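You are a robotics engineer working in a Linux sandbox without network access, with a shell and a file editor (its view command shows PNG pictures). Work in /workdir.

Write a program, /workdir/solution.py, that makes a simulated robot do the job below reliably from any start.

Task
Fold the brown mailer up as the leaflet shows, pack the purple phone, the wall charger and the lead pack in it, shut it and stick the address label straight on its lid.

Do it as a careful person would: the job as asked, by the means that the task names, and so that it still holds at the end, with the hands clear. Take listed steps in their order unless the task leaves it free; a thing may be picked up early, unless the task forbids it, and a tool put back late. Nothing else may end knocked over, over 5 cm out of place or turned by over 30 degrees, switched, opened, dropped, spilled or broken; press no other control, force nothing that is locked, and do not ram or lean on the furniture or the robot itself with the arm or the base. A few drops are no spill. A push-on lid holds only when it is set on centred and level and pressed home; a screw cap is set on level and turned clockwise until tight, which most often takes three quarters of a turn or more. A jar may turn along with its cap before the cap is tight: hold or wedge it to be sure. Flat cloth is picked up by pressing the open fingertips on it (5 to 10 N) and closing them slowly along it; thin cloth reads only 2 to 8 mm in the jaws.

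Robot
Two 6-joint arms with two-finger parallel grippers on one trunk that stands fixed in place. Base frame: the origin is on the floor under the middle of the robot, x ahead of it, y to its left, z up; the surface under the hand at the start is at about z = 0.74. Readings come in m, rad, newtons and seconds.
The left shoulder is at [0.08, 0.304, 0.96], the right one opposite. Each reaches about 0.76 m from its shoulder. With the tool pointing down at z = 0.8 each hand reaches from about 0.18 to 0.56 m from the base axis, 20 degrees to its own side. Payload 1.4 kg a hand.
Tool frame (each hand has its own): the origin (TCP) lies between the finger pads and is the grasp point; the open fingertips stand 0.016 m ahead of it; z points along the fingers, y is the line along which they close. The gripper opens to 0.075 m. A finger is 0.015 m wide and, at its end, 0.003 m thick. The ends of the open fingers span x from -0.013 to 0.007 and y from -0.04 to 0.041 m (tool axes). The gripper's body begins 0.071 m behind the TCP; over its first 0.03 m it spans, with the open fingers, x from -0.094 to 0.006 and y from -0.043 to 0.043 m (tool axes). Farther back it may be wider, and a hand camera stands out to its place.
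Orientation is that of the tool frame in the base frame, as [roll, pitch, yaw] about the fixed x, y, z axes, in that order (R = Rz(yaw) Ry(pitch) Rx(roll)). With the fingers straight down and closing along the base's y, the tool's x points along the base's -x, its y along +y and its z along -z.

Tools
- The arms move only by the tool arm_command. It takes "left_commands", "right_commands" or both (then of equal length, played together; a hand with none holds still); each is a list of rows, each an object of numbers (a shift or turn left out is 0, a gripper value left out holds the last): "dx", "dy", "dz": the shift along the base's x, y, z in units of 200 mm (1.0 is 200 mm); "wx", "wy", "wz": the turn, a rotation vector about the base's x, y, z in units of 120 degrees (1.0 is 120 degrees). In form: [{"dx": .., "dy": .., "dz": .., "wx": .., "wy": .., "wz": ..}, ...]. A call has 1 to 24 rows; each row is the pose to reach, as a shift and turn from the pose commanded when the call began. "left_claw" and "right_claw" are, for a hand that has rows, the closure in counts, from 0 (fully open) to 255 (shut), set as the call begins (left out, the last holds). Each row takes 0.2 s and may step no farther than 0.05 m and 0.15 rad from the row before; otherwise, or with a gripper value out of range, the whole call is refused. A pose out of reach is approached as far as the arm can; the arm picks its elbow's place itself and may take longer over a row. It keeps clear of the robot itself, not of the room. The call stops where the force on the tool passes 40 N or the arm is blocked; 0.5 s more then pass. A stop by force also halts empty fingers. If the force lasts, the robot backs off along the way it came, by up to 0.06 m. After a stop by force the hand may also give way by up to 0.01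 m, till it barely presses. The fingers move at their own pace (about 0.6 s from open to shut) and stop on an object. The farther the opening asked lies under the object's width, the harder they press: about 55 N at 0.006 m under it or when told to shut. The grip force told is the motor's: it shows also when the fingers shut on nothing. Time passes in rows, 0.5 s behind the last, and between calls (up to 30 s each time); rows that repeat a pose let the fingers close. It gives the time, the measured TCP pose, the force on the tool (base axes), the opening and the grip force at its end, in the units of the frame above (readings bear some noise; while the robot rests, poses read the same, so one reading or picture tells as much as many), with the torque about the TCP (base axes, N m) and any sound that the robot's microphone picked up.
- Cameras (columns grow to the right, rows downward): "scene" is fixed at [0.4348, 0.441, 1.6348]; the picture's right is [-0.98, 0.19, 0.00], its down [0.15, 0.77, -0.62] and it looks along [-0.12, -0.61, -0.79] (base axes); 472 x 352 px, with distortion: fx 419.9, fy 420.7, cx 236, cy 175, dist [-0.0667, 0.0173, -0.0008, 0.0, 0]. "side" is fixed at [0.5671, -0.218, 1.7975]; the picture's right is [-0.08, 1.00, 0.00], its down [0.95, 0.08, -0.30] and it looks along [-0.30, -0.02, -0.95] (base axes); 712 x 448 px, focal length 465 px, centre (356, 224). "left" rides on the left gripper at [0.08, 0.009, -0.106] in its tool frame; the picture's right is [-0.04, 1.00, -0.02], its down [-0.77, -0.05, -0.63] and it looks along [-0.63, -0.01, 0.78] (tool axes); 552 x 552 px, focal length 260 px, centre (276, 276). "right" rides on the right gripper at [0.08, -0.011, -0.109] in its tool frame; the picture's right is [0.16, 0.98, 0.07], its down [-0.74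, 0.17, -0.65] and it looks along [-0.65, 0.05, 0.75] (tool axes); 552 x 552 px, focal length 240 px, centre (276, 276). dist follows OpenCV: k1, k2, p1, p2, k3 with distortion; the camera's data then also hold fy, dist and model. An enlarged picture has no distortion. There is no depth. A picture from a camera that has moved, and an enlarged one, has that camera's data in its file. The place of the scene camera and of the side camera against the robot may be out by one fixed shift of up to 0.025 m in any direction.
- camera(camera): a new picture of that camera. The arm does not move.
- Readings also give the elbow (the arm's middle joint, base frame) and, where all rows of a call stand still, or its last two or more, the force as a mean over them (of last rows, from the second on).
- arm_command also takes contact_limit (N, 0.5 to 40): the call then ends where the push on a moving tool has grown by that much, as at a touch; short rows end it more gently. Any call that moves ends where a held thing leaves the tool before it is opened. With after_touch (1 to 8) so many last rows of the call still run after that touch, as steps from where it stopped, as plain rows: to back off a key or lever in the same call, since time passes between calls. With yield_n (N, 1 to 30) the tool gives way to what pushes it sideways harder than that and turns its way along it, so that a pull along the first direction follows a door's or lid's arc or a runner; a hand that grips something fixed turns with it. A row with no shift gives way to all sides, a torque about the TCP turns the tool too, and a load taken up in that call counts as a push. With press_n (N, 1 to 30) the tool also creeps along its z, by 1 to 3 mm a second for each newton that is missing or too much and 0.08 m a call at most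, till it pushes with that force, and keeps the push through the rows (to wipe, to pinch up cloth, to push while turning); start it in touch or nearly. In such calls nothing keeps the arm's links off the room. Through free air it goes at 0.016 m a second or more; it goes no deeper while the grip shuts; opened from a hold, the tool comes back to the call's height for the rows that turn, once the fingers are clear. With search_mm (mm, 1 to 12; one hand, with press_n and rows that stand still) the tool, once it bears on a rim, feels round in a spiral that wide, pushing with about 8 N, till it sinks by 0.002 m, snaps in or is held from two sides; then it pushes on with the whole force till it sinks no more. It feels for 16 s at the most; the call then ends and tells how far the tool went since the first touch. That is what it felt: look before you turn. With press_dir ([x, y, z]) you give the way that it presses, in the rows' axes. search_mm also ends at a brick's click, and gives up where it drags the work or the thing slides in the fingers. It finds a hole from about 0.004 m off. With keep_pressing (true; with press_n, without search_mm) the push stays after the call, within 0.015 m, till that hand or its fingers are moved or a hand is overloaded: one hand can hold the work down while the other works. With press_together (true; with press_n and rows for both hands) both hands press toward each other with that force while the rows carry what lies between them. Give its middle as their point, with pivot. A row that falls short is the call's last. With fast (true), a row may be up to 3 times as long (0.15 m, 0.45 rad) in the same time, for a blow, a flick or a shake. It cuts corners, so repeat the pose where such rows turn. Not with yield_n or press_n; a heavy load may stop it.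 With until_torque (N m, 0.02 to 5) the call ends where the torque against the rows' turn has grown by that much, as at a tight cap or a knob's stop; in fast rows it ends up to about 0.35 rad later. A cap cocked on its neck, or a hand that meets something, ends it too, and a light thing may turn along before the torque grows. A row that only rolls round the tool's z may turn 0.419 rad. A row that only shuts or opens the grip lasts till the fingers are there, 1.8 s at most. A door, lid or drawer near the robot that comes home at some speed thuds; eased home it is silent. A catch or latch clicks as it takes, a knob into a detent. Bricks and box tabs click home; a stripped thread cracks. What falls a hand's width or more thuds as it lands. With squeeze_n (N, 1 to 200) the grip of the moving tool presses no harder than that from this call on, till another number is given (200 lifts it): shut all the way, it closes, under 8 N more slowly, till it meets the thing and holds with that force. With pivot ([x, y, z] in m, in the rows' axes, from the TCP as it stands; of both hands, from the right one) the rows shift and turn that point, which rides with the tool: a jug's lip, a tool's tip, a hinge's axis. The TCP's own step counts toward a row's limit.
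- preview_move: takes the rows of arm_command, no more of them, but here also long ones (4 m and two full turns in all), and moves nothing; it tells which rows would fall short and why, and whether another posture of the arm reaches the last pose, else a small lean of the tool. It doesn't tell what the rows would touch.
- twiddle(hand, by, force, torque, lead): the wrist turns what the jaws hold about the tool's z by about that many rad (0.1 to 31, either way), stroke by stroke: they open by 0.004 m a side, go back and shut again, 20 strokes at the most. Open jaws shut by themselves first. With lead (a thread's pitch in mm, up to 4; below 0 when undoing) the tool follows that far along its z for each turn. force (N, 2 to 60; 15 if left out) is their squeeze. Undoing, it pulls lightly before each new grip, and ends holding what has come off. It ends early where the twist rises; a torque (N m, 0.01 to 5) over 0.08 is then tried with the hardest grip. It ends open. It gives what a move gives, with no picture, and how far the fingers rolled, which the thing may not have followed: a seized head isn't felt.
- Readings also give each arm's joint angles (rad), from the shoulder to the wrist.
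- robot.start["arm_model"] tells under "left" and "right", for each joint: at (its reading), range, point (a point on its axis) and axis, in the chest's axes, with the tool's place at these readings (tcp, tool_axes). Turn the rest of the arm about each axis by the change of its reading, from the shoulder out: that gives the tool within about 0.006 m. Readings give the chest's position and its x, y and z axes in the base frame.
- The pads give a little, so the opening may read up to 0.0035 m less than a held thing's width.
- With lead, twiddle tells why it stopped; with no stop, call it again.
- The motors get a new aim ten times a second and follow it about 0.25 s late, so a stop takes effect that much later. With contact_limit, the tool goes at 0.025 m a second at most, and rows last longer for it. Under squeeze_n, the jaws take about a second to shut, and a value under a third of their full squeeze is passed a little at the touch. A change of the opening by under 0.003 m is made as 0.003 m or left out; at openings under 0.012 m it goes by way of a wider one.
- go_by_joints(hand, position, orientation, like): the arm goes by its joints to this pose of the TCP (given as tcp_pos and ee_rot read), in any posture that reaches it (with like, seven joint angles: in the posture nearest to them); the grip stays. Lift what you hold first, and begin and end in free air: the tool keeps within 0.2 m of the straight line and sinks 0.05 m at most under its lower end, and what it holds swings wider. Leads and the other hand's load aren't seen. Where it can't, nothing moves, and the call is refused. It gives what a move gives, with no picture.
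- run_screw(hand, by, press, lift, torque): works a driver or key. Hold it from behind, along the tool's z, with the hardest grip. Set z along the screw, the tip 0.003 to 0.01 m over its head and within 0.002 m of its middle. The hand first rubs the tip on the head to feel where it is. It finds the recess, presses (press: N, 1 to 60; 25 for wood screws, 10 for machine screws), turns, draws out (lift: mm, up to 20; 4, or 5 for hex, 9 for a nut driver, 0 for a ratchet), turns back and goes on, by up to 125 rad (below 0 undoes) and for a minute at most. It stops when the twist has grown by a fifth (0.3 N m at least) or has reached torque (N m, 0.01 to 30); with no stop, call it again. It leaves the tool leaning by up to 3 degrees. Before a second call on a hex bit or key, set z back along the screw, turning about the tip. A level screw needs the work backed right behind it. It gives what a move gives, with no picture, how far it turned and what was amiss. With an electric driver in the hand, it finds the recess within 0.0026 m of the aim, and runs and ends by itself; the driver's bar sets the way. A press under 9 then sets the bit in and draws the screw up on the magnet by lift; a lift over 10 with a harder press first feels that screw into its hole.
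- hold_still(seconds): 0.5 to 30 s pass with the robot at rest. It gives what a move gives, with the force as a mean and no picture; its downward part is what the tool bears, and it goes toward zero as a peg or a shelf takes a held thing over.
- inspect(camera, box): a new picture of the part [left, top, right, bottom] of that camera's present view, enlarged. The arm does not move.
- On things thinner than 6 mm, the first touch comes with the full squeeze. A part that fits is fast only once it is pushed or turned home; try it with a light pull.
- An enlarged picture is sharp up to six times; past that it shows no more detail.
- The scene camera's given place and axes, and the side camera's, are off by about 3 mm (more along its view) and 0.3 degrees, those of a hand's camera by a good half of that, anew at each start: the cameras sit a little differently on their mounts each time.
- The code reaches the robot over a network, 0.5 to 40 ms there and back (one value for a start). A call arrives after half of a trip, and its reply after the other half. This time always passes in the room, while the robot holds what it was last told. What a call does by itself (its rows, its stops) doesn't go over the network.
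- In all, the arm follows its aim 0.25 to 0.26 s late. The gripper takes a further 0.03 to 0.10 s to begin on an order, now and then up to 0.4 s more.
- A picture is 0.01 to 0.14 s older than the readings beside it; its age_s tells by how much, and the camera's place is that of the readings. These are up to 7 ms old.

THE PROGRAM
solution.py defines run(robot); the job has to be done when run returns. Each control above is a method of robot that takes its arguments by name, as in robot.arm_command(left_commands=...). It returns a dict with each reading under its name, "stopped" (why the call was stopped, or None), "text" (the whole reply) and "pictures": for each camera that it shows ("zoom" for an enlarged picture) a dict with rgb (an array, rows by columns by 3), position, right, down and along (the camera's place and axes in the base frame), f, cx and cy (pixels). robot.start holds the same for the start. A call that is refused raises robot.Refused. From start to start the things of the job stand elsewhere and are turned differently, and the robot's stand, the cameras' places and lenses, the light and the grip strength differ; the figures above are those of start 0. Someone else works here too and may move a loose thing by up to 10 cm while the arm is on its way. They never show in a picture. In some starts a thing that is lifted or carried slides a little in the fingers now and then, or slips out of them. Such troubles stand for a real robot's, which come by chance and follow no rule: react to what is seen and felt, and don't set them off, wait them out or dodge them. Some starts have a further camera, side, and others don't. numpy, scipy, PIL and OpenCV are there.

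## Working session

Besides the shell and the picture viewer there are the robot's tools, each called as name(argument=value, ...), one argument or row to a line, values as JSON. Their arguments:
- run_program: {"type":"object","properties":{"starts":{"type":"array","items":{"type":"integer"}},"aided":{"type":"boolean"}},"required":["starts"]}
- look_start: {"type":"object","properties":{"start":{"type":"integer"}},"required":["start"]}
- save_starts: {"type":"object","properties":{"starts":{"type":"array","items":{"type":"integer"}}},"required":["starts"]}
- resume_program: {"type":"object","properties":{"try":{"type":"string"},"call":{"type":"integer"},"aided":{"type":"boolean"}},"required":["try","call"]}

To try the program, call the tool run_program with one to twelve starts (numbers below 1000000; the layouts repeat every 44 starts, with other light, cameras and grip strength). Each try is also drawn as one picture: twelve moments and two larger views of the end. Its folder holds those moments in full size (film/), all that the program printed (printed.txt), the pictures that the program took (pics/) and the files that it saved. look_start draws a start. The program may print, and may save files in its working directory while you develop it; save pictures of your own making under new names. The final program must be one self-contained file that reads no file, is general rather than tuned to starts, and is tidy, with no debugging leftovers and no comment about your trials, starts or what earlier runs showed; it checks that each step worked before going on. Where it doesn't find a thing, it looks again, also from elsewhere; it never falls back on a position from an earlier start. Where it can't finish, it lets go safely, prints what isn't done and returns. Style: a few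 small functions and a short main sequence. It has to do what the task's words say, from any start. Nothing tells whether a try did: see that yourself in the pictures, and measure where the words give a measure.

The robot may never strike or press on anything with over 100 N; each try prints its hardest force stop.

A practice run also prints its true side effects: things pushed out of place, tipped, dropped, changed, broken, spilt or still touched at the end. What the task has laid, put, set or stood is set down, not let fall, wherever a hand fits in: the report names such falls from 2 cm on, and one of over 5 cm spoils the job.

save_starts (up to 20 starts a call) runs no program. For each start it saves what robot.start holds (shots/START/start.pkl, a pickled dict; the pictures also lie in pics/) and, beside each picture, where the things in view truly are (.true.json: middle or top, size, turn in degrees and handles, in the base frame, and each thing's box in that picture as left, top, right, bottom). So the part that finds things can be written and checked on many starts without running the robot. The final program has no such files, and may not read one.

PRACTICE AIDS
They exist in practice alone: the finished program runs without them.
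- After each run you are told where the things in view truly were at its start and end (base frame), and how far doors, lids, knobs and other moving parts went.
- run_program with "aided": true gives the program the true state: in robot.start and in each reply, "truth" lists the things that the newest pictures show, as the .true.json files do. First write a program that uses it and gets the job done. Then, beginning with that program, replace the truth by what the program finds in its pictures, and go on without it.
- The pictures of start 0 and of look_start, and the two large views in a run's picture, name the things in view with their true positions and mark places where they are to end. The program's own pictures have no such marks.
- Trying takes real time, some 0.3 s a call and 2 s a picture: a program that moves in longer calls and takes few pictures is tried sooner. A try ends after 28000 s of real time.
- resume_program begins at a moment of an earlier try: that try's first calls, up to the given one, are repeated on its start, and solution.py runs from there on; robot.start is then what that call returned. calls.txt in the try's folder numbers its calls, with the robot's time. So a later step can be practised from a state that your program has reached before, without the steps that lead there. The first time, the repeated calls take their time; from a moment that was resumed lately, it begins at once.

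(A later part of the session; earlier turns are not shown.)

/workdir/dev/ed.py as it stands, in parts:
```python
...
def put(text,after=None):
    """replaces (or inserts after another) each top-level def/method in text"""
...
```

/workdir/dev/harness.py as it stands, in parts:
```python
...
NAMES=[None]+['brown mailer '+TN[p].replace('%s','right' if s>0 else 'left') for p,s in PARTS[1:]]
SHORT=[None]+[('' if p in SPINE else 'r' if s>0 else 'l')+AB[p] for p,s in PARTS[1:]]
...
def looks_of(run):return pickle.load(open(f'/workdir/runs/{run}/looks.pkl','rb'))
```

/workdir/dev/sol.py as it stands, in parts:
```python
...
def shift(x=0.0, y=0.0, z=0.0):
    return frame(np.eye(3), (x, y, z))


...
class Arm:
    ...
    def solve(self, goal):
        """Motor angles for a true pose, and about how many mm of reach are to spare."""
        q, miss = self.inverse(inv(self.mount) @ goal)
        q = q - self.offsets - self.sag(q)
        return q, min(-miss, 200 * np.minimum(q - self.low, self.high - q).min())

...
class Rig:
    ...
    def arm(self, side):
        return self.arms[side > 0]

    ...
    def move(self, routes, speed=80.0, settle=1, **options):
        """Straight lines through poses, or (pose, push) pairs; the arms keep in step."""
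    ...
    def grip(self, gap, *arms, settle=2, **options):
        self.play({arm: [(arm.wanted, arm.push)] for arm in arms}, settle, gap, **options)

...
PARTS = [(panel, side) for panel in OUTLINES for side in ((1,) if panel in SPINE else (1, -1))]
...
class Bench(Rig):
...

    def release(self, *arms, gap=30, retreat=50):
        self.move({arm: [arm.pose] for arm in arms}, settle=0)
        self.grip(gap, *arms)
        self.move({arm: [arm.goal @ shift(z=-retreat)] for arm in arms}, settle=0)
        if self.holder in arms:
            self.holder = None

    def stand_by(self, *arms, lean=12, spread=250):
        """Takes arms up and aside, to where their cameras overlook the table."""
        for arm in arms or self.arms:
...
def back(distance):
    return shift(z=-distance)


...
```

```bash
cd /workdir && cat src/2_arms.py src/4_mailer.py
```

```text
# ---------------------------------------------------------------- arms

JOINTS = [0, 1, 3, 4, 5, 6]
TIP = shift(z=16)
STIFFNESS = np.array([80, 80, 80, 10, 10, 10.0])
FRICTION = np.array([7, 4, 6, 9, 10, 10]) * 1e-3
FRICTION_PER_NM = np.array([0, 1.85, 2, 10, 8, 0]) * 1e-3
DROOP = np.array([0, -3, -3, 0, 0, 0]) * 1e-3
FLEX = np.array([0, 1, 1, 5, 1, 0]) * 1e-3
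BACKLASH = np.array([4, 1.2, 0.5, 0.9, 1.1, 1.2]) * 1e-3
LINK_MASS = np.array([1.4, 1.0, 0.45, 0.4, 0.7])
PACE = np.array([1.6, 1.6, 1.2, 1, 1, 0.8])
NO_PUSH, NO_LOAD = np.zeros(3), np.zeros((0, 4))
# The hand as balls: x, y, z, radius.
FINGER = np.array([(x, r - 2, -h, r) for h, r, xs in ((3, 4, [0]), (20, 6, [0, -20]), (40, 8, [0, -20, -38]),
                                                      (66, 11, [-3, -28, -55, -82])) for x in xs])
PALM = np.array([(x, y, -89, 13) for x in (-84, -56, -28, -2) for y in (-35, 0, 35)]
                + [(-44, 0, z, 31) for z in (-120, -150, -182)]
                + [(10, 0, -122, 9), (45, 0, -122, 9), (84, 0, -126, 20)])


class Arm:
    """One arm. Poses are those of the point between the fingertips."""

    def __init__(self, start, name):
        model = start["arm_model"][name]
        chest = np.array(start["chest position"])
        self.name = name
        self.side = 1 if name == "right" else -1
        self.zero = np.array(model["at"])[JOINTS]
        self.low, self.high = np.array(model["range"])[JOINTS].T
        self.points = (np.array(model["point"])[JOINTS] + chest) * 1e3
        self.axes = unit(np.array(model["axis"])[JOINTS])
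        axes = Rotation.from_matrix(np.array(model["tool_axes"]).T).as_matrix()
        self.tool = frame(axes, (np.array(model["tcp"]) + chest) * 1e3) @ TIP
        self.offsets, self.mount = np.zeros(6), np.eye(4)
        self.read(start)
        self.sent, self.adrift = self.tcp, False
        self.aim = self.wanted = self.q
        self.way, self.push = np.zeros(6), NO_PUSH
        self.load = NO_LOAD

    def read(self, reply):
        R = Rotation.from_euler("xyz", reply[self.name + "_ee_rot"]).as_matrix()
        self.locate(frame(R, np.array(reply[self.name + "_tcp_pos"]) * 1e3))
        self.gap = reply[self.name + "_finger_gap"] * 1e3
        self.squeeze = reply[self.name + "_grasp_force"]

    def locate(self, tcp):
        self.tcp, self.q = tcp, self.inverse(tcp @ TIP)[0]

    def chain(self, q):
        """The tip's pose by the joint angles, with each joint's axis and a point on it."""
        R, p, axes, points = np.eye(3), np.zeros(3), [], []
        for axis, point, angle in zip(self.axes, self.points, q - self.zero):
            axes.append(R @ axis)
            points.append(R @ point + p)
            R = R @ rot(axis * angle)
            p = points[-1] - R @ point
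        return frame(R, p) @ self.tool, np.array(axes), np.array(points)

    def inverse(self, pose):
        """Joint angles for a tip pose, with the elbow up, and by how much it is out of reach."""
        wrist = apply(pose, (-44, 0, -182.3)) - (60, -300.1 * self.side, 960)
        heading = np.arctan2(wrist[1], wrist[0])
        axes = rot(-heading * UP) @ pose[:3, :3]
        pitch, swivel = np.arctan2(axes[0, 2], axes[2, 2]) % (2 * np.pi), -np.arcsin(np.clip(axes[1, 2], -1, 1))
        roll = (rot(pitch * Y_AXIS) @ rot(swivel * X_AXIS)).T @ axes[:, 0]
        out, up = norm(wrist[:2]) - 20 - 74 * np.sin(pitch), wrist[2] - 74 * np.cos(pitch)
        span = np.clip(np.hypot(out, up), 20, 510)
        elbow = np.arccos((span ** 2 - 264 ** 2 - 252.3 ** 2) / (2 * 264 * 252.3))
        shoulder = np.arctan2(out, up) - np.arctan2(252.3 * np.sin(elbow), 264 + 252.3 * np.cos(elbow))
        elbow += 0.2404
        q = (self.side * heading, shoulder, elbow, pitch - shoulder - elbow,
             np.pi / 2 + self.side * swivel, self.side * np.arctan2(roll[1], roll[0]))
        return np.array(q), np.hypot(out, up) - 510

    def levers(self, q):
        """Torque on each joint for a force at the tip."""
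        M, axes, points = self.chain(q)
        return np.cross(axes, M[:3, 3] - points) * 1e-3

    def weight(self, q):
        """Torque of the arm's own weight on each joint."""
        M, axes, p = self.chain(q)
        centres = np.array([*(p[1:4] + p[2:5]) / 2, p[5], apply(M, (-44, 0, -116))])
        borne = np.triu(np.tile(LINK_MASS, (6, 1)), -1)
        moments = borne @ centres - borne.sum(1)[:, None] * p
        return 9.81e-3 * (moments[:, 0] * axes[:, 1] - moments[:, 1] * axes[:, 0])

    def sag(self, q, way=0):
        """What load and play add to the motors' angles."""
        return FLEX * self.weight(q) - BACKLASH * way

    @property
    def links(self):
        return self.q + self.sag(self.q, np.clip((self.aim - self.q) / 0.008, -1, 1))

    def forward(self, links):
        return self.mount @ self.chain(links + self.offsets)[0]

    @property
    def pose(self):
        return self.forward(self.links)

    @property
    def goal(self):
        return self.forward(self.wanted + self.sag(self.wanted))

    @property
    def force(self):
        """What the fingertips press with, by how far the joints fall short."""
        scale = 1 / (STIFFNESS * (FRICTION + FRICTION_PER_NM * np.abs(self.weight(self.q))))
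        torque = STIFFNESS * (self.wanted - self.q)
        return self.push + np.linalg.lstsq(self.levers(self.q) * scale[:, None], torque * scale, rcond=None)[0]

    def solve(self, goal):
        """Motor angles for a true pose, and about how many mm of reach are to spare."""
        q, miss = self.inverse(inv(self.mount) @ goal)
        q = q - self.offsets - self.sag(q)
        return q, min(-miss, 200 * np.minimum(q - self.low, self.high - q).min())

    def posture(self, goal):
        q, spare = self.solve(goal)
        if spare < -6:
            raise Trouble(f"the {self.name} hand is {-spare:.0f} mm short of its goal")
        return q

    def balls(self, q, gap):
        """Centres and radii of balls that fill the hand and the arm."""
        M, _, p = self.chain(q + self.offsets)
        finger = FINGER + (0, gap / 2, 0, 0)
        parts = np.vstack([finger, finger * (1, -1, 1, 1), PALM, self.load])
        centres = np.vstack([apply(M, parts[:, :3]), p[4], np.linspace(p[3], p[2], 6), np.linspace(p[2], p[1], 6)[1:4]])
        return apply(self.mount, centres), np.r_[parts[:, 3], 42, 42, 32, 32, 36, 45, 50, 40, 36, 36]

    def command(self, q, push):
        """The TCP pose to send so that the soft, sticky joints come to q and press with push."""
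        levers = self.levers(q)
        torque = levers @ push
        self.way = np.clip(self.way + (q - self.wanted) / 0.002 + levers @ (push - self.push) / 0.2, -1, 1)
        band = FRICTION + FRICTION_PER_NM * np.abs(self.weight(q) - torque) + BACKLASH
        aim = q + 0.9 * band * self.way + DROOP + torque / STIFFNESS
        self.wanted, self.push = q, push
        self.aim = np.clip(aim, self.low + 0.005, self.high - 0.005)
        return self.chain(self.aim)[0] @ inv(TIP)


def hand(point, camera, lean=0.0, toward=0.0):
    """Fingers down at a point, the camera's side at one azimuth, the wrist leaning toward another."""
    return shift(*point) @ turn((-sin(toward), cos(toward), 0), lean) @ turn(UP, camera) @ turn(X_AXIS, 180)


def down(newtons):
    return -newtons * UP


def off_body(points):
    """Distance from the beam that carries the arms."""
    return np.hypot(np.maximum(points[:, 0] - 145, 0), np.maximum(np.abs(points[:, 2] - 820) - 30, 0))


def curve(start, end, bows, step):
    """Joint angles along a smooth path that bows away from the straight one."""
    knots = np.linspace(start, end, 4) + np.vstack([np.zeros(6), bows, np.zeros(6)])
    count = 4 + int(norm(np.diff(knots, axis=0) * PACE, axis=1).sum() / step)
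    t = (1 - np.cos(np.pi * np.arange(1, count + 1) / count)) / 2
    return np.array([(1 - t) ** 3, 3 * t * (1 - t) ** 2, 3 * t * t * (1 - t), t ** 3]).T @ knots


class Rig:
    """Both arms, moved along joint paths."""

    def __init__(self, robot):
        self.robot = robot
        self.left, self.right = self.arms = [Arm(robot.start, name) for name in ("left", "right")]
        self.table = 740.0
        self.clicks = 0

    def arm(self, side):
        return self.arms[side > 0]

    def take(self, reply):
        self.clicks += reply["text"].count("click")
        for arm in self.arms:
            arm.read(reply)

    def restate(self, arm):
        """Sends the commanded pose outright: rows only count from the last one, which a stop changes."""
        angles = Rotation.from_matrix(arm.sent[:3, :3]).as_euler("xyz")
        self.take(self.robot.go_by_joints(hand=arm.name, position=list(arm.sent[:3, 3] / 1e3),
                                          orientation=list(angles), like=list(np.insert(arm.aim, 2, 0))))
        arm.adrift = False

    def play(self, paths, settle=1, gap=None, **options):
        """Runs, for each arm, a list of (joint angles, push); the fingers go to the gap as it begins."""
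        count = max(map(len, paths.values())) + settle
        for arm in paths:
            if gap is not None:
                options[arm.name + "_claw"] = int(round(255 * (1 - min(gap, 75) / 75)))
            if not arm.push.any():
                arm.way = np.clip(arm.way + (arm.wanted - arm.q) / 0.002, -1, 1)
        first, stops = 0, 0
        while first < count:
            rows = range(first, min(first + 24, count))
            for arm, path in paths.items():
                poses = [arm.command(*path[min(i, len(path) - 1)]) for i in rows]
                steps = [offset(arm.sent, pose) / np.repeat([200, rad(120)], 3) for pose in poses]
                options[arm.name + "_commands"] = [dict(zip("dx dy dz wx wy wz".split(), s.tolist())) for s in steps]
                arm.sent = poses[-1]
            reply = self.robot.arm_command(fast=True, **options)
            self.take(reply)
            first = rows.stop
            if reply["stopped"] or "out of reach" in reply["text"]:
                for arm in self.arms if "now the measured one" in reply["text"] else list(paths):
                    arm.sent, arm.adrift = arm.tcp, True
                    paths.setdefault(arm, [(arm.wanted, arm.push)])
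                stops += 1
                slipped = re.search(r"row (\d+).*left the tool", reply["stopped"] or "")
                if stops > 2 or not slipped:
                    for arm in paths:
                        arm.wanted, arm.aim, arm.push = arm.q, arm.q, NO_PUSH
                    raise Trouble(reply["stopped"] or "a pose was out of reach")
                first = rows.start + int(slipped.group(1)) - 1

    def move(self, routes, speed=80.0, settle=1, **options):
        """Straight lines through poses, or (pose, push) pairs; the arms keep in step."""
        paths = {arm: [] for arm in routes}
        last = {arm: (arm.goal, arm.push) for arm in routes}
        for i in range(max(map(len, routes.values()))):
            stops = {arm: route[min(i, len(route) - 1)] for arm, route in routes.items()}
            stops = {arm: stop if isinstance(stop, tuple) else (stop, NO_PUSH) for arm, stop in stops.items()}
            count = 1
            for arm, (pose, push) in stops.items():
                way = offset(last[arm][0], pose)
                count = max(count, norm(way[:3]) / (0.2 * speed), norm(way[3:]) / 0.15, norm(push - last[arm][1]) / 3)
            for (arm, (pose, push)), t in product(stops.items(), np.linspace(0, 1, int(np.ceil(count)) + 1)[1:]):
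                paths[arm].append((arm.posture(between(last[arm][0], pose, t)), last[arm][1] * (1 - t) + push * t))
            last = stops
        self.play(paths, settle, **options)

    def grip(self, gap, *arms, settle=2, **options):
        self.play({arm: [(arm.wanted, arm.push)] for arm in arms}, settle, gap, **options)

    def room(self, arm, gap, obstacles):
        """A function that tells by how much a posture stays clear of everything."""
        things = cKDTree(obstacles)
        other = self.arm(-arm.side)
        others, widths = other.balls(other.q, other.gap)

        def clearance(q):
            if (q < arm.low - 0.04).any() or (q > arm.high + 0.04).any():
                return -100
            centres, radii = arm.balls(q, gap)
            arms = (norm(centres[:, None] - others, axis=2) - widths).min(1) - 15
            free = [things.query(centres)[0], centres[:, 2] - self.table, off_body(centres) - 20, arms]
            return (np.min(free, 0) - radii).min()
        return clearance

    def swing(self, arm, goal, obstacles, gap=None):
        """Through free air, by the joints and round whatever is in the way."""
        if arm.adrift:
            self.restate(arm)
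        clearance = self.room(arm, max(arm.gap, gap or 0), obstacles)
        start, end = arm.wanted, arm.posture(goal)
        ends = np.array([clearance(start), clearance(end)]) - 2
        random, least = np.random.default_rng(0), np.inf
        for spread in np.linspace(0, 1, 150):
            bows = spread * (random.normal(0, 0.8, (2, 6)) / PACE + (0, -0.5, -0.3, 0, 0, 0))
            path = curve(start, end, bows, 0.07)
            needed = np.minimum((ends + 40 * norm((path[:, None] - (start, end)) * PACE, axis=2)).min(1), 30)
            lack = max(need - clearance(q) for q, need in zip(path, needed))
            if lack < least:
                least, best = lack, bows
            if least <= 10 * spread:
                break
        if least > 25:
            raise Trouble(f"the {arm.name} arm finds no free way")
        self.play({arm: [(q, NO_PUSH) for q in curve(start, end, best, 0.17)]}, 2, gap)


# ---------------------------------------------------------------- the mailer
# Its own axes: x to the right, y toward the lid, z up from the table. The flat blank's right
# half is described (side 1); the left half (side -1) is its mirror image.

MID = 0.8
HINGES = {"front": ("base", -X_AXIS, (0, -56)), "back": ("base", X_AXIS, (0, 56)),
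          "lid": ("back", X_AXIS, (0, 118)), "tuck": ("lid", X_AXIS, (0, 227.7)),
          "front_ear": ("front", -Y_AXIS, (88.4, 0)), "back_ear": ("back", -Y_AXIS, (88.4, 0)),
          "wing": ("lid", -Y_AXIS, (82.4, 0)), "outer": ("base", -Y_AXIS, (90.7, 0)),
          "top": ("outer", -Y_AXIS, (152.8, 0)), "inner": ("top", -Y_AXIS, (157.5, 0))}
EAR = [(88.4, 58), (136, 58), (140, 62), (140, 100.3), (115, 114.5), (88.4, 116)]
OUTLINES = {"base": [(90.7, -56), (90.7, 56)],
            "front": [(2, -106.7), (5.3, -108), (9.3, -112), (11, -117.6), (88.4, -117.6), (88.4, -56)],
            "back": [(88.4, 56), (88.4, 118)],
            "lid": [(82.4, 118), (82.4, 227.7)],
            "tuck": [(78.3, 227.7), (78.3, 262), (76.7, 270.4), (71.9, 277.6), (64.7, 282.3), (56.3, 284)],
            "front_ear": [(x, -y) for x, y in EAR[::-1]],
            "back_ear": EAR,
            "wing": [(82.4, 120.4), (91, 121.3), (98.5, 124.2), (108.7, 131.2), (119.6, 142.3), (128, 153),
                     (136, 165.8), (136, 203.4), (82.4, 222.6)],
            "outer": [(90.7, -56.8), (152.8, -56.8), (152.8, 56.8), (90.7, 56.8)],
            "top": [(152.8, -53.7), (157.5, -53.5), (157.5, 53.5), (152.8, 53.7)],
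            "inner": [(157.5, -53.5), (217.4, -50.5), (217.4, -41), (219.4, -38.5), (219.4, -21), (217.4, -18.5),
                      (217.4, 18.5), (219.4, 21), (219.4, 38.5), (217.4, 41), (217.4, 50.5), (157.5, 53.5)]}
SPINE = ("base", "front", "back", "lid", "tuck")
PARTS = [(panel, side) for panel in OUTLINES for side in ((1,) if panel in SPINE else (1, -1))]
CORNER = np.array([-225, -125])


def part(panel, side=1):
    return PARTS.index((panel, 1 if panel in SPINE else side))


def lineage(panel):
    """The hinges from the base out to a panel."""
    return [] if panel == "base" else lineage(HINGES[panel][0]) + [panel]


def fold(panel, *degrees):
    """Where a panel's flat coordinates go, given the angles of its lineage."""
    if panel == "base":
        return np.eye(4)
    parent, axis, point = HINGES[panel]
    return fold(parent, *degrees[:-1]) @ turn(axis, degrees[-1], (*point, MID))


class Panel:
    """One panel's shape: as a picture, as points spread over it, and as points along its rim."""

    def __init__(self, name):
        corners = np.array(OUTLINES[name])
        if name in SPINE:
            corners = np.vstack([corners, corners[::-1] * (-1, 1)])
        self.mask = cv2.fillPoly(np.zeros((840, 900), np.uint8), [np.int32(2 * (corners - CORNER) + 0.5)], 1)
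        corners = np.insert(corners, 2, MID, 1)
        rim = [(a + (b - a) * (i + 0.5) / count, unit(b - a)) for a, b in zip(corners, np.roll(corners, -1, 0))
               for count in [int(norm(b - a) / 5)] for i in range(count)]
        self.rim, self.along = np.moveaxis(np.array(rim), 1, 0)
        inside = grid(np.arange(-220, 220, 8), np.arange(-120, 290, 8), [MID]).reshape(-1, 3)
        self.points = np.vstack([corners, self.rim, inside[self.covers(inside)]])

    def covers(self, points):
        return sample(self.mask, 2 * (points[:, :2] - CORNER)) > 0


PANELS = {name: Panel(name) for name in OUTLINES}


class Mailer:
    """Where the mailer is believed to be and how it is folded."""

    def __init__(self, pose, angles=None):
        self.pose = pose
        self.angles = np.zeros(len(PARTS)) if angles is None else angles.copy()

    def angle(self, panel, side=1):
        return self.angles[part(panel, side)]

    def frame(self, panel, side=1):
        return self.pose @ np.diag([side, 1, 1, 1]) @ fold(panel, *(self.angle(p, side) for p in lineage(panel)))

    def points(self):
        return np.vstack([apply(self.frame(*p), PANELS[p[0]].points) for p in PARTS])

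    def hinge(self, panel, side):
        """A hinge's axis and a point on it."""
        parent, axis, point = HINGES[panel]
        M = self.frame(parent, side)
        return side * M[:3, :3] @ axis, apply(M, (*point, MID))

    def rim(self, panel, side):
        """Points on a panel's rim, each with the directions along it and out from it, and the face's normal."""
        M, shape = self.frame(panel, side), PANELS[panel]
        directions = (shape.along, np.cross(shape.along, UP), np.tile(UP, (len(shape.rim), 1)))
        return np.stack([apply(M, shape.rim), *(d @ M[:3, :3].T for d in directions)], 1)

    def trace(self, eye, points, parts):
        """For rays through points: how far before the point they first meet card, and its normal."""
        lead, normals = np.full(len(points), -np.inf), np.zeros((len(points), 3))
        for panel, side in parts:
            M = self.frame(panel, side)
            origin, rays = apply(inv(M), eye), (points - eye) @ M[:3, :3]
            share = (MID - origin[2]) / (rays[:, 2] + 1e-9)
            here = (1 - share) * norm(rays, axis=1)
            first = (share > 0) & (here > lead) & PANELS[panel].covers(origin + share[:, None] * rays)
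            lead[first], normals[first] = here[first], M[:3, 2]
        return lead, normals

    def edges(self, view, rim, radius, outline=False, parts=PARTS):
        """Which rim points should show as edges, their way across the view, their miss, and how clear they are."""
        points, along, out, normal = np.moveaxis(rim, 1, 0)
        rays = unit(points - view.eye)
        across = unit(np.cross(along, rays))
        across *= np.sign(dot(across, out))[:, None]
        behind, facing = self.trace(view.eye, points + 3 * across, parts)
        bare = np.isinf(behind)
        shown = view.sees(points) & (self.trace(view.eye, points, parts)[0] < 3) & (np.abs(dot(rays, normal)) > 0.1)
        shown &= (np.abs(dot(rays, along)) < 0.95) & ((behind < -8) | (np.abs(dot(facing, normal)) < 0.8))
        shown &= bare | (not outline)
        if not shown.any():
            return shown, across[shown], np.zeros(0), np.zeros(0)
        points = points + MID * np.abs(dot(across, normal))[:, None] * across
        return shown, across[shown], *view.card_edges(points[shown], along[shown], across[shown], bare[shown], radius)

    def scan(self, views, panel, side, span):
        """Sets one hinge to the angle, within a span, at which the panel's rim shows best."""
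        axis, point = self.hinge(panel, side)
        rim, changes = self.rim(panel, side), np.arange(-span, span + 1, 2.5)
        rim[:, 0] -= point
        rims = np.vstack([rim @ rot(axis * rad(change)).T for change in changes])
        rims[:, 0] += point
        others = [p for p in PARTS if panel not in lineage(p[0]) or part(panel, p[1]) != part(panel, side)]
        votes = np.zeros(len(rims))
        for view in views:
            shown, _, _, clear = self.edges(view, rims, 2.5, parts=others)
            votes[shown] += clear - 0.25
        votes = votes.reshape(len(changes), -1).sum(1) - np.sqrt(np.abs(changes))
        self.angles[part(panel, side)] += changes[votes.argmax()]

    def fit(self, views, radii, leeway, give, outline=False):
        """Draws pose and hinges onto the edges in the views; returns how many edge points agree, and what share.

        leeway and give tell how far the pose and the hinges may be from what was believed.
        """
        spread = np.r_[leeway[:3], rad(leeway[3:]), [rad(give)] * (len(PARTS) - 1), [1.0] * 3 * len(views)]
        moved = np.zeros(len(spread))
        for radius in radii:
            rims = [self.rim(*p) for p in PARTS]
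            carried = np.repeat([[h in [part(name, side) for name in lineage(panel)] for h in range(1, len(PARTS))]
                                 for panel, side in PARTS], [len(rim) for rim in rims], 0)
            axes, pivots = np.moveaxis(np.array([self.hinge(*p) for p in PARTS[1:]]), 1, 0)
            rim, found = np.vstack(rims), []
            for view, own in zip(views, np.eye(len(views))):
                shown, across, miss, clear = self.edges(view, rim, radius, outline)
                points = rim[shown, 0]
                hinges = dot(np.cross(axes, points[:, None] - pivots), across[:, None]) * carried[shown]
                found.append(np.c_[across, np.cross(points - self.pose[:3, 3], across), hinges,
                                   np.kron(own, across), miss, clear])
            found = np.vstack(found)
            slopes, miss, clear = found[:, :-2] * spread, found[:, -2], found[:, -1]
            step = np.zeros(len(spread))
            for scale in radius * np.array([1, 0.5, 0.3, 0.2, 0.2]):
                weighted = slopes.T * clear / (scale ** 2 + (slopes @ step - miss) ** 2) / 6
                step = np.linalg.solve(weighted @ slopes + np.eye(len(step)), weighted @ miss - moved)
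            agree = (clear > 0.3) & (np.abs(slopes @ step - miss) < 1.2)
            count = 5 + len(PARTS)
            moved[:count] += step[:count]
            step *= spread
            self.pose = frame(rot(step[3:6]) @ self.pose[:3, :3], self.pose[:3, 3] + step[:3])
            self.angles[1:] += np.degrees(step[6:count])
        return agree.sum(), agree.sum() / max(len(agree), 1)

    def track(self, views, table, doubtful, tilted):
        """Follows the mailer from what was believed, or else seeks it nearby; returns the share of edges that agree."""
        random, believed, best = np.random.default_rng(0), (self.pose, self.angles), (-1,)
        rise, tilt = (15, 4) if tilted else (0.7, 0.5)
        for spread in np.linspace(0, 1, 25):
            x, y, angle = random.normal(0, (50, 50, 12)) * np.sqrt(spread)
            self.pose, self.angles = shift(x, y) @ believed[0] @ turn(UP, angle), believed[1].copy()
            self.fit(views, (30, 20, 12, 7), (20, 20, rise, tilt, tilt, 8), 10, outline=True)
            for hinge in PARTS[1:] if spread else doubtful:
                if hinge[0] != "top":
                    self.scan(views, *hinge, 100)
            count, share = self.fit(views, (6, 4, 2.5, 2), (5, 5, rise, tilt, tilt, 3), 5)
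            if count * share > best[0]:
                best = count * share, share, self.pose, self.angles
            if best[1] > 0.5:
                break
        _, share, self.pose, self.angles = best
        if not tilted:
            self.pose = shift(*self.pose[:2, 3], table) @ turn(UP, yaw(self.pose))
        return share
```

```bash
cd /workdir && cat src/8_planning.py src/92_lid.py; cat do last
```

```text
# ---------------------------------------------------------------- where to work

AMPLE = 15


def shape(**angles):
    return Mailer(np.eye(4), np.array([angles.get(panel, 0.0) for panel, _ in PARTS])).points()[::4]


def stages():
    """For each stage of the work, the mailer's shape and the hardest poses: side, pose, gap and force downward."""
    def side_wall(side):
        poses = [ear_sweep(side, end)[0][i] for end in (1, -1) for i in (0, 3, -1)]
        poses += [roller(side, (x, -5, z), 55) for x, z in ((250, 80), (240, 25), (195, 14))]
        return [(side, pose, 0, 0) for pose in poses] + rolling(side) + [
            (side, under_flap(side, 68, 6, 2, 28, 66), 66, 0), (-side, front_hold(-side), 0, 12),
            (-side, front_hold(-side) @ back(50), 40, 0)]

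    def rolling(side):
        return [(side, under_flap(side, 90, 52, 0, 0, 66), 66, 2), (side, roller(side, (88, 16, 10), -3, 0, 45), 10, 14)]

    flat, walled = shape(), shape(front=90, back=88, lid=-38)
    erect = shape(front=90, back=90, lid=-30, front_ear=90, back_ear=90, outer=90, top=90, inner=90)
    wings = [(side, pose, 50, 0) for side in (1, -1) for pose in (
        wing_hold(side, -20, 22) @ back(50), wing_hold(side, -20, 89), wing_fork(side, -17, 145, 22, -76, 56),
        wing_fork(side, -14, 80, 36, -70, 56), wing_fork(side, -12, 52, 18, -5, 17))]
    return {
        "front lift": (flat, [(1, edge_grip(-1, -4), 75, 16), (1, edge_grip(-1, 43), 60, 16)]),
        "front crease": (flat, [(1, front_twist(145), 7, 9), (1, front_twist(92), 0, 7)]),
        "back lift": (flat, [(-1, tipped(13) @ ear_hold(-1, 0, 20, -8) @ back(far), 60, 0) for far in (0, 60)]
                      + [(-1, ear_hold(-1, 90), 0, 4), (1, front_hold(1) @ back(50), 30, 0)]),
        "back crease": (walled, [(-1, ear_hold(-1, wall, ear), 0, 8) for wall, ear in ((156, -32), (110, -5))]),
        "left side": (walled, side_wall(-1)),
        "left roll": (walled, rolling(-1) + [(1, ear_hold(1, 76, 0, 34) @ back(50), 45, 0), (1, ear_hold(1, 95, 0, 34), 0, 5),
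                                             (1, front_hold(1) @ back(50), 30, 0)]),
        "right side": (walled, side_wall(1) + [(1, lid_push(-38), 0, 0)]),
        "packing": (erect, [(side, pose, 50, 0) for side in (1, -1) for pose in (
            in_box(side, 10) @ grasp(0), in_box(side, 90) @ grasp(0), front_hold(side), wing_hold(side, -20, 22))]),
        "lid": (erect, wings + [(1, tuck_hold(-20, 28), 50, 0), (1, tuck_hold(-30, 105), 0, 3), (1, tuck_hold(25, 50), 0, 3),
                                (1, tuck_fork(69, 114), 42, 0), (-1, backstop(80), 0, 0), (-1, dab(-1, 30, 25, 63), 0, 5),
                                (1, label_hold(30, -60, 80, 30), 12, 0)])}


def margins(bench, spot, points, poses):
    """What each of the hands' poses has to spare with the mailer at a spot, and what the mailer itself has."""
    yield from (bench.ease(bench.arm(side), spot @ pose, *rest) for side, pose, *rest in poses)
    yield bench.inside_mat(apply(spot, [(x, points[:, 1].min(), 0) for x in (0, 60)])).min()
    yield bench.fixtures.query(apply(spot, points))[0].min() - 8


def choose_spot(bench, near, stage):
    """The mailer's pose, near a given one, at which the hands' poses are easiest."""
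    spots = grid(range(280, 450, 10), range(-160, 170, 20), range(-130, -45, 5)).reshape(-1, 3)
    costs = norm((spots - (*near[:2, 3], yaw(near))) * (1, 1, 3), axis=1) / 20
    best = (-np.inf, None)
    for cost, (x, y, angle) in zip(np.sort(costs), spots[costs.argsort()]):
        spot, least = shift(x, y, bench.table) @ turn(UP, angle), AMPLE
        if AMPLE - cost <= best[0]:
            break
        if all((least := min(least, margin)) - cost > best[0] for margin in margins(bench, spot, *stage)):
            best = least - cost, spot
    return best[1]


def plan_spots(bench):
    """The arms' reach is short, so the mailer is moved a little from stage to stage."""
    spot = middle = shift(385, 0, bench.table) @ turn(UP, -90)
    for name, stage in stages().items():
        spot = bench.spots[name] = choose_spot(bench, between(spot, middle, 0.5), stage)


# ---------------------------------------------------------------- the lid

def both(bench, pose, *stops):
    """The same route, mirrored, for both hands."""
    return {arm: [pose(arm.side, *stop) for stop in stops] for arm in bench.arms}


def twist_wings(bench):
    """Pinches both wings, takes the mailer to its last spot by them, and folds them half way."""
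    box = bench.box
    holds = {arm: wing_hold(arm.side, box.angle("lid"), max(box.angle("wing", arm.side), 22)) for arm in bench.arms}
    bench.approach({arm: pose @ back(50) for arm, pose in holds.items()}, 55)
    bench.work({arm: [pose] for arm, pose in holds.items()})
    bench.grip(0, *bench.arms)
    box.pose = bench.spots["lid"]
    bench.work(both(bench, wing_hold, (-20, 22), (-20, 45), (-20, 65), (-20, 89)), settle=12)
    bench.work(both(bench, wing_hold, (-18, 70), (-18, 50)))
    bench.release(*bench.arms, retreat=40)
    bench.measure(lid=-18, wing=47)


def squeeze_wings(bench):
    """Pushes both wings inward and squeezes them nearly onto the lid, so that they spring back square."""
    bench.approach({arm: wing_fork(arm.side, -17, 165, 60, -55, 56) for arm in bench.arms}, 56)
    bench.work(both(bench, wing_fork, (-17, 145, 22, -76, 56)))
    for gap, force, stops in ((56, 1.3, [(-17, 120, 22, -76), (-15, 100, 30, -76), (-14, 80, 36, -70)]),
                              (56, 1.6, [(-14, 77, 36, -35), (-12, 74, 35, -8)]), (34, 1.6, [(-12, 65, 31, -6)]),
                              (26, 1, [(-12, 57, 24, -5)]), (17, 0, [(-12, 52, 18, -5)])):
        bench.work({arm: [(wing_fork(arm.side, *stop, gap), -arm.side * force * X_AXIS) for stop in stops]
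                    for arm in bench.arms}, speed=40, settle=2 if force else 15, gap=gap)
    bench.work(both(bench, wing_fork, (-12, 70, 36, -10, 56), (-12, 120, 36, -15, 56)), speed=40, gap=56)
    bench.measure(wing=87)


def fold_wings(bench):
    def least():
        return min(bench.box.angle("wing", side) for side in (1, -1))

    for _ in range(4):
        if bench.box.angle("lid") > 60 or least() >= 83:
            return
        (twist_wings if least() < 38 else squeeze_wings)(bench)
    require(least() >= 80, "the lid's wings do not stay folded")


def fold_tuck(bench):
    """Creases the tuck flap, and by it brings the lid forward."""
    arm, box = bench.right, bench.box
    if box.angle("lid") > 0 and box.angle("tuck") > 40:
        return
    flap = tuck_hold(box.angle("lid"), max(box.angle("tuck"), 28))
    bench.approach({bench.left: backstop(85, -150, 75), arm: flap @ back(50)}, 55)
    bench.work({arm: [flap]})
    bench.grip(0, arm)
    bench.work({arm: [(tuck_hold(-24, 65), down(3)), (tuck_hold(-30, 105), down(3))]}, settle=10)
    bench.work({arm: [(tuck_hold(*stop), down(3)) for stop in ((-15, 80), (5, 58), (25, 50))]}, settle=10)
    bench.work({arm: [tuck_hold(10, 55)]})
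    bench.release(arm, retreat=45)
    bench.measure(lid=10, tuck=55)
    require(box.angle("lid") > 0 and box.angle("tuck") > 40, "the tuck flap is not folded")


def tuck_in(bench):
    """Steers the tuck flap in behind the front wall while the left hand backs the mailer."""
    left, right = bench.arms
    corner = tuck_fork(bench.box.angle("lid") + 4, 64)
    bench.go(left, bench.box.pose @ backstop(85, -130, 75), 1)
    bench.approach({right: corner @ back(35)}, 42)
    bench.work({right: [corner, (tuck_fork(25, 70), down(1.5)), (tuck_fork(42, 80), down(1.5))]}, speed=40)
    bench.measure(lid=42, tuck=75)
    bench.work({left: [backstop(80), backstop(63)]})
    for lid, tuck, force in ((48, 100, 1), (54, 116, 1.5), (69, 114, 1.5)):
        bench.work({left: [(backstop(61), -force * Y_AXIS)], right: [(tuck_fork(lid, tuck), force * Y_AXIS)]},
                   speed=30, settle=2)
    bench.work({left: [backstop(63)], right: [tuck_fork(72, 100, 14)]}, speed=30)
    bench.work({left: [backstop(80), backstop(85, -90, 75)],
                right: [shift(z=z) @ tuck_fork(72, 100, 16) for z in (20, 70)]})
    bench.measure(lid=80, tuck=98)


def shut_lid(bench):
    if bench.box.angle("lid") < 65:
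        tuck_in(bench)
    for force in (3, 8):
        if 65 <= bench.box.angle("lid") and bench.box.angle("back") + bench.box.angle("lid") < 177:
            bench.approach({bench.right: dab(1, 0, -40, 110)}, 1)
            bench.work({bench.right: [dab(1, 0, -40, 85), (dab(1, 0, -40, 63), down(force))]}, speed=40, settle=3)
            bench.work({bench.right: [dab(1, 0, -40, 110)]})
            bench.measure(lid=90, tuck=90)
    require(bench.box.angle("back") + bench.box.angle("lid") >= 174, "the lid is not shut")


# ---------------------------------------------------------------- the label

def take_label(bench):
    """Pinches the label's overhanging end and lifts it off the feeder; returns the hand's pose in the label's axes."""
    arm = bench.right
    holds = [turn(UP, swing, (0, -30, 0)) @ label_hold(0, -30, 2, elevation)
             for swing in (0, 20, -20, 40, -40, 60, -60, 80, -80) for elevation in (35, 45)]
    route = [shift(y=-45, z=13), shift(y=-25), np.eye(4), shift(z=48), shift(y=-20, z=88)]
    hold = next((pose for pose in holds if min(bench.ease(arm, bench.label @ stop @ pose, 28) for stop in route) > -5), None)
    require(hold is not None, "the label is out of reach")
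    bench.go(arm, bench.label @ route[0] @ hold, 28)
    bench.move({arm: [bench.label @ stop @ hold for stop in route[1:3]]}, speed=40, settle=2)
    bench.grip(0, arm)
    bench.move({arm: [bench.label @ stop @ hold for stop in route[3:]]}, speed=40)
    return hold


def stick_label(bench):
    left, right = bench.arms
    hold = take_label(bench)
    stops = [shift(30, y, z) @ turn(X_AXIS, tilt, (0, -30, 0)) @ hold
             for y, z, tilt in ((15, 138, 3), (15, 103, 3), (6, 88, 5), (1, 74, 5))]
    bench.approach({right: stops[0]}, None)
    bench.work({right: stops[1:]}, speed=40)
    bench.go(left, bench.box.pose @ dab(-1, 10, 25, 100), 1)
    bench.work({left: [dab(-1, 30, 25, 72), (dab(-1, 30, 25, 63), down(5))]}, speed=40, settle=4)
    bench.grip(12, right)
    bench.work({right: [shift(0, -31, 4) @ stops[-1]]}, speed=30)
    bench.work({right: [shift(90, -31, 50) @ stops[-1]], left: [dab(-1, 30, 25, 80)]})
    for x, y in ((30, -5), (15, -30), (45, -30), (45, 30), (15, 30)):
        bench.work({left: [dab(-1, x, y, 80), (dab(-1, x, y, 63), down(4))]}, speed=50, settle=2)
        bench.work({left: [dab(-1, x, y, 80)]}, settle=0)
    bench.stand_by()


#!/bin/bash
# usage: ./do "step;step args" [quiet]   builds and makes solution.py a runner of these steps
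/workdir/build
cat > /workdir/solution.py <<F
import sys;sys.path.insert(0,'/workdir/dev')
import harness
def run(robot):
    harness.G.cheat=$([ -z "$2" ] && echo False || echo True)
    harness.G.peek="$3".split()
    harness.steps(robot,"""$1""")
F
#!/bin/bash
# usage: ./last            summary of the newest run(s);  ./last START FROM TO [runno]  all lines of calls FROM..TO
n=$(ls -d /workdir/runs/* | tail -1 | sed 's/_start.*//'); [ -n "$4" ] && n=/workdir/runs/$4
if [ -z "$1" ]; then for d in ${n}_*; do echo "## ${d##*/}: $(grep '^==' $d/log.txt | awk '{printf "%s%s ",substr($3,1,10),$2}' | sed 's/calibrate_.*plan_spots/prep/')"; grep -vE '^(#|==|cal|resumed)|left the tool|stops so far|heard: click' $d/log.txt | cut -c1-150; grep CHEAT $d/log.txt|cut -c1-150; done
else awk -v a=$2 -v b=$3 '/^#/{c=substr($1,2)+0} c>=a&&c<=b' ${n}_start$1*/log.txt | sed -E 's,^(#[0-9]+) [a-z_]*/,\1 ,; s/ +/ /g; s/; the commanded pose.*//' | cut -c1-170; fi
```

```bash
cd /workdir && ./last 1 280 300 078; grep -i "spot" runs/077_start1/log.txt | head -3; cat dev/harness.py
```

```text
#280 raise_back16 B=87 |r g30/0 f-1 0 -1 p212 -67 121
#284 raise_back17 LOOK2 [342 -2 -98] : e1 1 2 B+6 L+4 ri-4 q0.59
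#286 raise_back20 [318 -19 -90] B=148 lbe=-27 |l g1/52 f0 6 -9 p-118 38 24
#287 raise_back21 [377 -11 -78 t2] B=86 lbe=-20 lw=4 |l g1/52 f1 -1 1 p-121 67 33
#291 raise_back22 LOOK3 [375 -11 -78] : e2 2 1 q0.73
#292 steer5 [378 -4 -90] |l g1/52 f-1 1 1 p-120 68 32
#296 steer7 LOOK4 [378 -4 -90] : e1 1 2 q0.76
#297 raise_back24 [377 -4 -90] |l g1/52 f0 0 0 p-121 69 32
#298 raise_back24 [378 -6 -90] B=82 lbe=-11 |l g30/0 f0 0 0 p-123 67 34
TROUBLE 298 the left hand is 9 mm short of its goal
== #54 plan_spots t105 [313 43 -91] 
# dev harness: logging against the truth, state saving for resumes
import sys,os,re,pickle,glob,time,copy,traceback
import numpy as np,sol
from sol import *
np.set_printoptions(precision=1,suppress=True,linewidth=220)
TN={'front':'front wall','back':'back wall','lid':'lid','tuck':'tuck flap','wing':'%s lid wing','outer':'%s outer wall','top':'%s wall top','inner':'%s inner wall','front_ear':'%s front ear','back_ear':'%s back ear'}
AB={'front':'F','back':'B','lid':'L','tuck':'T','wing':'w','outer':'o','top':'t','inner':'i','front_ear':'fe','back_ear':'be'}
NAMES=[None]+['brown mailer '+TN[p].replace('%s','right' if s>0 else 'left') for p,s in PARTS[1:]]
SHORT=[None]+[('' if p in SPINE else 'r' if s>0 else 'l')+AB[p] for p,s in PARTS[1:]]
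class G:peek=();cheat=True;calls=0;pics=0;truth={};stamp={};shown=np.zeros(len(PARTS));W=np.zeros(3);t=0;key=None;bench=None;verbose=True;looks=[];states={}
def tpose(n='brown mailer'):
    t=G.truth.get(n);return None if t is None else shift(*np.array(t['centre'])*1e3+G.W)@turn(UP,t['yaw'])
def tangles():return np.array([0]+[G.truth.get(n,{}).get('now',0) for n in NAMES[1:]],float)
def fmt(v):return ' '.join(f'{x:.0f}' for x in v)
def tstate():
    a=tangles();m=G.truth.get('brown mailer')
    if not m:return ''
    o=f"[{fmt(tpose()[:2,3])} {m['yaw']:.0f}"+(f" t{m['tilt']}" if m.get('tilt',0)>1 else '')+'] '
    for i in range(1,len(a)):
        if abs(a[i]-G.shown[i])>2.5:o+=f'{SHORT[i]}={a[i]:.0f} ';G.shown[i]=a[i]
    return o
def where():
    f=[f for f in traceback.extract_stack() if f.filename.endswith('sol.py') and f.lineno>STEP0];return '.'.join(x.name[:9] for x in f[-2:-1])+(f"/{f[-1].name[:10]}{f[-1].lineno-getattr(getattr(sol,f[-1].name,None),'__code__',tpose.__code__).co_firstlineno}" if f else '')
STEP0=sol.locate_blank.__code__.co_firstlineno
def key(r):return (r['t'],*r['left_tcp_pos'],*r['right_tcp_pos'])
class Robot:
    def __init__(s,r):s.r=r;s.start=r.start;s.Refused=r.Refused;s.note(r.start)
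    def note(s,r):
        for t in r.get('truth',[]):
            o=G.truth.get(t['name'])
            if o and 'mailer' not in t['name'] and norm(np.subtract(o['centre'],t['centre']))>(.0015 if 'label' in t['name'] else .006) and not re.search('carry|label|rake',where()):print('MOVED',G.calls,t['name'],fmt(np.subtract(t['centre'],o['centre'])*1e3)) if 'label' in t['name'] else print(f"#{G.calls} moved",t['name'],fmt(np.array(t['centre'])*1e3+G.W))
        for t in r.get('truth',[]):G.truth[t['name']]=t;G.stamp[t['name']]=G.calls
        if 't' in r:G.t=r['t'];G.key=key(r);G.moved=G.calls
    def __getattr__(s,k):
        def f(**o):
            G.calls+=1;r=getattr(s.r,k)(**o);s.note(r)
            for p in r.get('pictures',{}).values():p['n']=G.pics;G.pics+=1
            if k not in('inspect','camera'):
                for l in r['text'].split('\n'):
                    if not re.match(r'(t:|left_|right_|chest|(left|right) joints allow)',l):print('  !',l[:110])
            return r
        return f
def wrap(owner,name):
    def deco(g):
        f=getattr(owner,name);setattr(owner,name,lambda *a,**k:g(f,*a,**k))
    return deco
@wrap(View,'__init__')
def _(f,self,picture,pose,tint,balls):
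    f(self,picture,pose,tint,balls);self.args=({k:v for k,v in picture.items() if k!='rgb'},pose,tint,balls)
def peek(b):
    # dev only: an extra picture to refresh the truth
    if G.peek and b.box and any(p in where() for p in G.peek):b.cameras.look(b.cameras.fixed[-1],b.box.points())
@wrap(Rig,'play')
def _(f,self,paths,*a,**k):
    arms=list(paths)
    try:f(self,paths,*a,**k)
    finally:
        if self.mat is not None and 'label' not in where():
            for x,p in paths.items():
                m=min((self.fixtures.query(c)[0]-r).min() for q,_ in p for c,r in[x.balls(q,x.gap)])
                if m<8:print(f'NEAR {G.calls} {where()} {m:.0f}')
        peek(self);old=G.__dict__.get('line');s=tstate();free=any(x.name=='swing' for x in traceback.extract_stack());G.line=s.split(']')[0]+'] '
        if G.verbose and self.box and not(free and s==old):
            print(f"#{G.calls} {where()}{' go' if free else ''} {s[len(old):] if old and s.startswith(old) else s}"+''.join(f"|{a.name[0]} g{a.gap:.0f}/{a.squeeze:.0f} f{fmt(self.box.pose[:3,:3].T@a.force)} p{fmt(apply(inv(self.box.pose if tpose() is None else tpose()),a.pose[:3,3]))}" for a in arms).replace('-0 ','0 '))
def keep(kind,views,**o):
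    G.looks.append(dict(kind=kind,views=[v.args for v in views],truth=copy.deepcopy(G.truth),fresh={n for n,c in G.stamp.items() if c>G.calls-len(views)},W=G.W,call=G.calls,where=where(),**o));pickle.dump(G.looks,open('looks.pkl','wb'))
def boxerr(box,fresh):
    if 'brown mailer' not in G.truth:return f'[{fmt(box.pose[:2,3])} {yaw(box.pose):.0f}] {fmt(box.angles[1:])}'
    T=tpose();e=box.angles-tangles()
    return (f"e{fmt(box.pose[:2,3]-T[:2,3])} {(yaw(box.pose)-yaw(T)+180)%360-180:.0f} " if 'brown mailer' in fresh else '')+' '.join(f'{SHORT[i]}{e[i]:+.0f}' for i in range(1,len(e)) if abs(e[i])>4 and NAMES[i] in fresh)
if hasattr(Mailer,'track'):
  @wrap(Mailer,'track')
  def _(f,self,views,*a):
    keep('track',views,box=(self.pose,self.angles.copy()),args=a);t=time.process_time();r=f(self,views,*a)
    print(f"#{G.calls} {where()} LOOK{len(G.looks)-1} {tstate()}: {boxerr(self,G.looks[-1]['fresh'])} q{r:.2f}",end='')
    fresh=G.looks[-1]['fresh']
    if G.cheat and 'brown mailer' in fresh:
        T=shift(*tpose()[:2,3],a[0])@turn(UP,yaw(tpose()));A=np.where([n in fresh for n in NAMES],tangles(),G.looks[-1]['box'][1])
        if apart(T,self.pose)>8 or r<.3:self.pose=T;r=1;print(' CHEAT',end='')
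        self.angles=np.where(np.abs(A-self.angles)>5,A,self.angles)
    print();return r
@wrap(Bench,'overview')
def _(f,self,**k):
    v=f(self,**k);keep('overview',v,table=self.table,box=self.box and (self.box.pose,self.box.angles));return v
ITN={'phone':('purple phone',90),'lead pack':('lead pack',0),'charger':('wall charger',0),'label':('address label',0)}
def iterr(n,P):
    T=tpose(ITN[n][0])
    return fmt([*P[:2,3],yaw(P)]) if T is None else 'e'+fmt([*apply(inv(P),T[:3,3])[:2],(yaw(P)-yaw(T)-ITN[n][1]+90)%180-90])
@wrap(sol,'find_item')
def _(f,views,name,cells,allowed):
    s,P=f(views,name,cells,allowed);keep('item',views,name=name,pose=P);print(f"#{G.calls} ITEM{len(G.looks)-1} {name[:5]} {s:.2f} {iterr(name,P)}");return s,P
@wrap(sol,'find_label')
def _(f,views,*a):
    s,P=f(views,*a);keep('label',views,pose=P);print(f"#{G.calls} LABEL{len(G.looks)-1} {s:.2f} {iterr('label',P)}");return s,P
@wrap(sol,'calibrate')
def _(f,cameras,sightings,blank):
    B,e=f(cameras,sightings,blank);G.W=np.zeros(3);T=tpose()
    if T is not None:G.W=B[:3,3]+(0,0,.8)-T[:3,3]
    print('cal',len(e),f'{np.median(e):.1f} {e.max():.1f} W',G.W);return B,e
def save(bench,name):
    r=bench.robot;bench.robot=None;G.states[G.key]=(name,G.moved,G.W,copy.deepcopy(G.truth),pickle.dumps(bench));bench.robot=r;pickle.dump(G.states,open('state.pkl','wb'))
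def load(data,robot):
    b=pickle.loads(data);b.robot=robot
    return b
def begin(robot):
    sys.stdout=open('log.txt','w',buffering=1);now=robot.start;robot=Robot(robot)
    if now['t']==0:
        b=Bench(robot)
        for p in b.cameras.first.values():p['rgb']=np.zeros(p['rgb'].shape[:2]+(0,))
        return b
    st=re.search(r'start(\d+)',os.getcwd()).group(1);far=lambda k:np.abs(np.subtract(k,key(now)))@[1,*[300]*6];best=9e9
    for f in sorted(glob.glob(f'/workdir/runs/*_start{st}/looks.pkl')+glob.glob(f'/workdir/runs/*_start{st}/new'))[::-1]:
        f=os.path.dirname(f)+'/state.pkl'
        if not os.path.exists(f):continue
        d=pickle.load(open(f,'rb'));k=min(d,key=far);best=min(best,far(k))
        if far(k)<1:
            name,G.calls,G.W,tr,data=d[k];G.moved=G.calls;G.truth={**tr,**G.truth};print('resumed',f.split('/')[-2],name,G.calls,round(far(k),2));b=load(data,robot);b.take(now);return b
    raise SystemExit(f'NO STATE {best}')
PREP='calibrate_on_blank;map_room;find_items;plan_spots'
ALL='PREP;bring_blank;raise_front_wall;raise_back_wall;fold_left_side;fold_right_side;pack;fold_wings;fold_tuck;shut_lid;stick_label'
def steps(robot,text):
    text=text.replace('ALL',ALL).replace('PREP',PREP);b=begin(robot);open('new','w')
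    try:
        for s in text.split(';'):
            s=s.strip();name,*args=s.split(' ',1);t=time.time()
            eval(f"{name}(b,{''.join(args)})",vars(sol),dict(b=b));save(b,s);print(f'== #{G.moved} {s} t{G.t:.0f} {tstate()}')
    except Trouble as e:print('TROUBLE',G.moved,e);save(b,'trouble')
    except Exception:print(traceback.format_exc()[-700:])
def views_of(run,look):
    fs=sorted((f for f in glob.glob(f'/workdir/runs/{run}/pics/*.png') if '/000_' not in f),key=lambda f:int(os.path.basename(f).split('_')[0]))
    return [View(dict(p,rgb=cv2.imread(fs[p['n']])[:,:,::-1]),*a) for p,*a in look['views']]
def looks_of(run):return pickle.load(open(f'/workdir/runs/{run}/looks.pkl','rb'))
```

```bash
cd /workdir && ./py <<'E'
from ed import *
put('''    def release(self, *arms, gap=30, retreat=50):
        """Lets go and draws back along the fingers, or more steeply where the reach ends."""
        self.move({arm: [arm.pose] for arm in arms}, settle=0)
        self.grip(gap, *arms)
        ways = {arm: [shift(z=retreat * rise) @ arm.goal @ back(retreat * (1 - rise)) for rise in (0, 0.4, 0.8)] for arm in arms}
        self.move({arm: [max(ways[arm], key=lambda pose: min(arm.solve(pose)[1], 0))] for arm in arms}, settle=0)
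        if self.holder in arms:
            self.holder = None
''')
E
./py - <<'E'
import sys;sys.path.insert(0,'dev')
from harness import *
import glob
for run in ('075_start1','077_start1','077_start16'):
    L=looks_of(run)
    for i,l in enumerate(L):
        if l['kind']=='track' and ('side' in l['where'] or 'roll' in l['where'] or 'steer' in l['where']):
            print(run,i,l['where'],l['args'][1],[ (SHORT[k],round(a)) for k,a in enumerate(l['box'][1]) if k and abs(a)>8], '|',[(SHORT[k],round(l['truth'].get(NAMES[k],{}).get('now',0))) for k in range(1,len(PARTS)) if SHORT[k] in('lo','lt','li')])
E
```

```text
075_start1 23 fold_left/raise_side13 [('outer', -1), ('top', -1), ('inner', -1)] [('F', 87), ('B', 81), ('lfe', 93), ('lbe', 85), ('lo', 90), ('lt', 35), ('li', 35)] | [('lo', 90), ('lt', 53), ('li', 22)]
075_start1 25 fold_left/roll_in9 [('back', 1), ('outer', -1), ('top', -1), ('inner', -1)] [('F', 91), ('B', 88), ('lfe', 95), ('lbe', 98), ('lo', 90), ('lt', 90), ('li', 90)] | [('lo', 52), ('lt', 28), ('li', 67)]
077_start1 41 fold_left/raise_side13 [('outer', -1), ('top', -1), ('inner', -1)] [('F', 86), ('B', 75), ('lfe', 88), ('lbe', 82), ('lo', 90), ('lt', 35), ('li', 35)] | [('lo', 88), ('lt', 61), ('li', 14)]
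```

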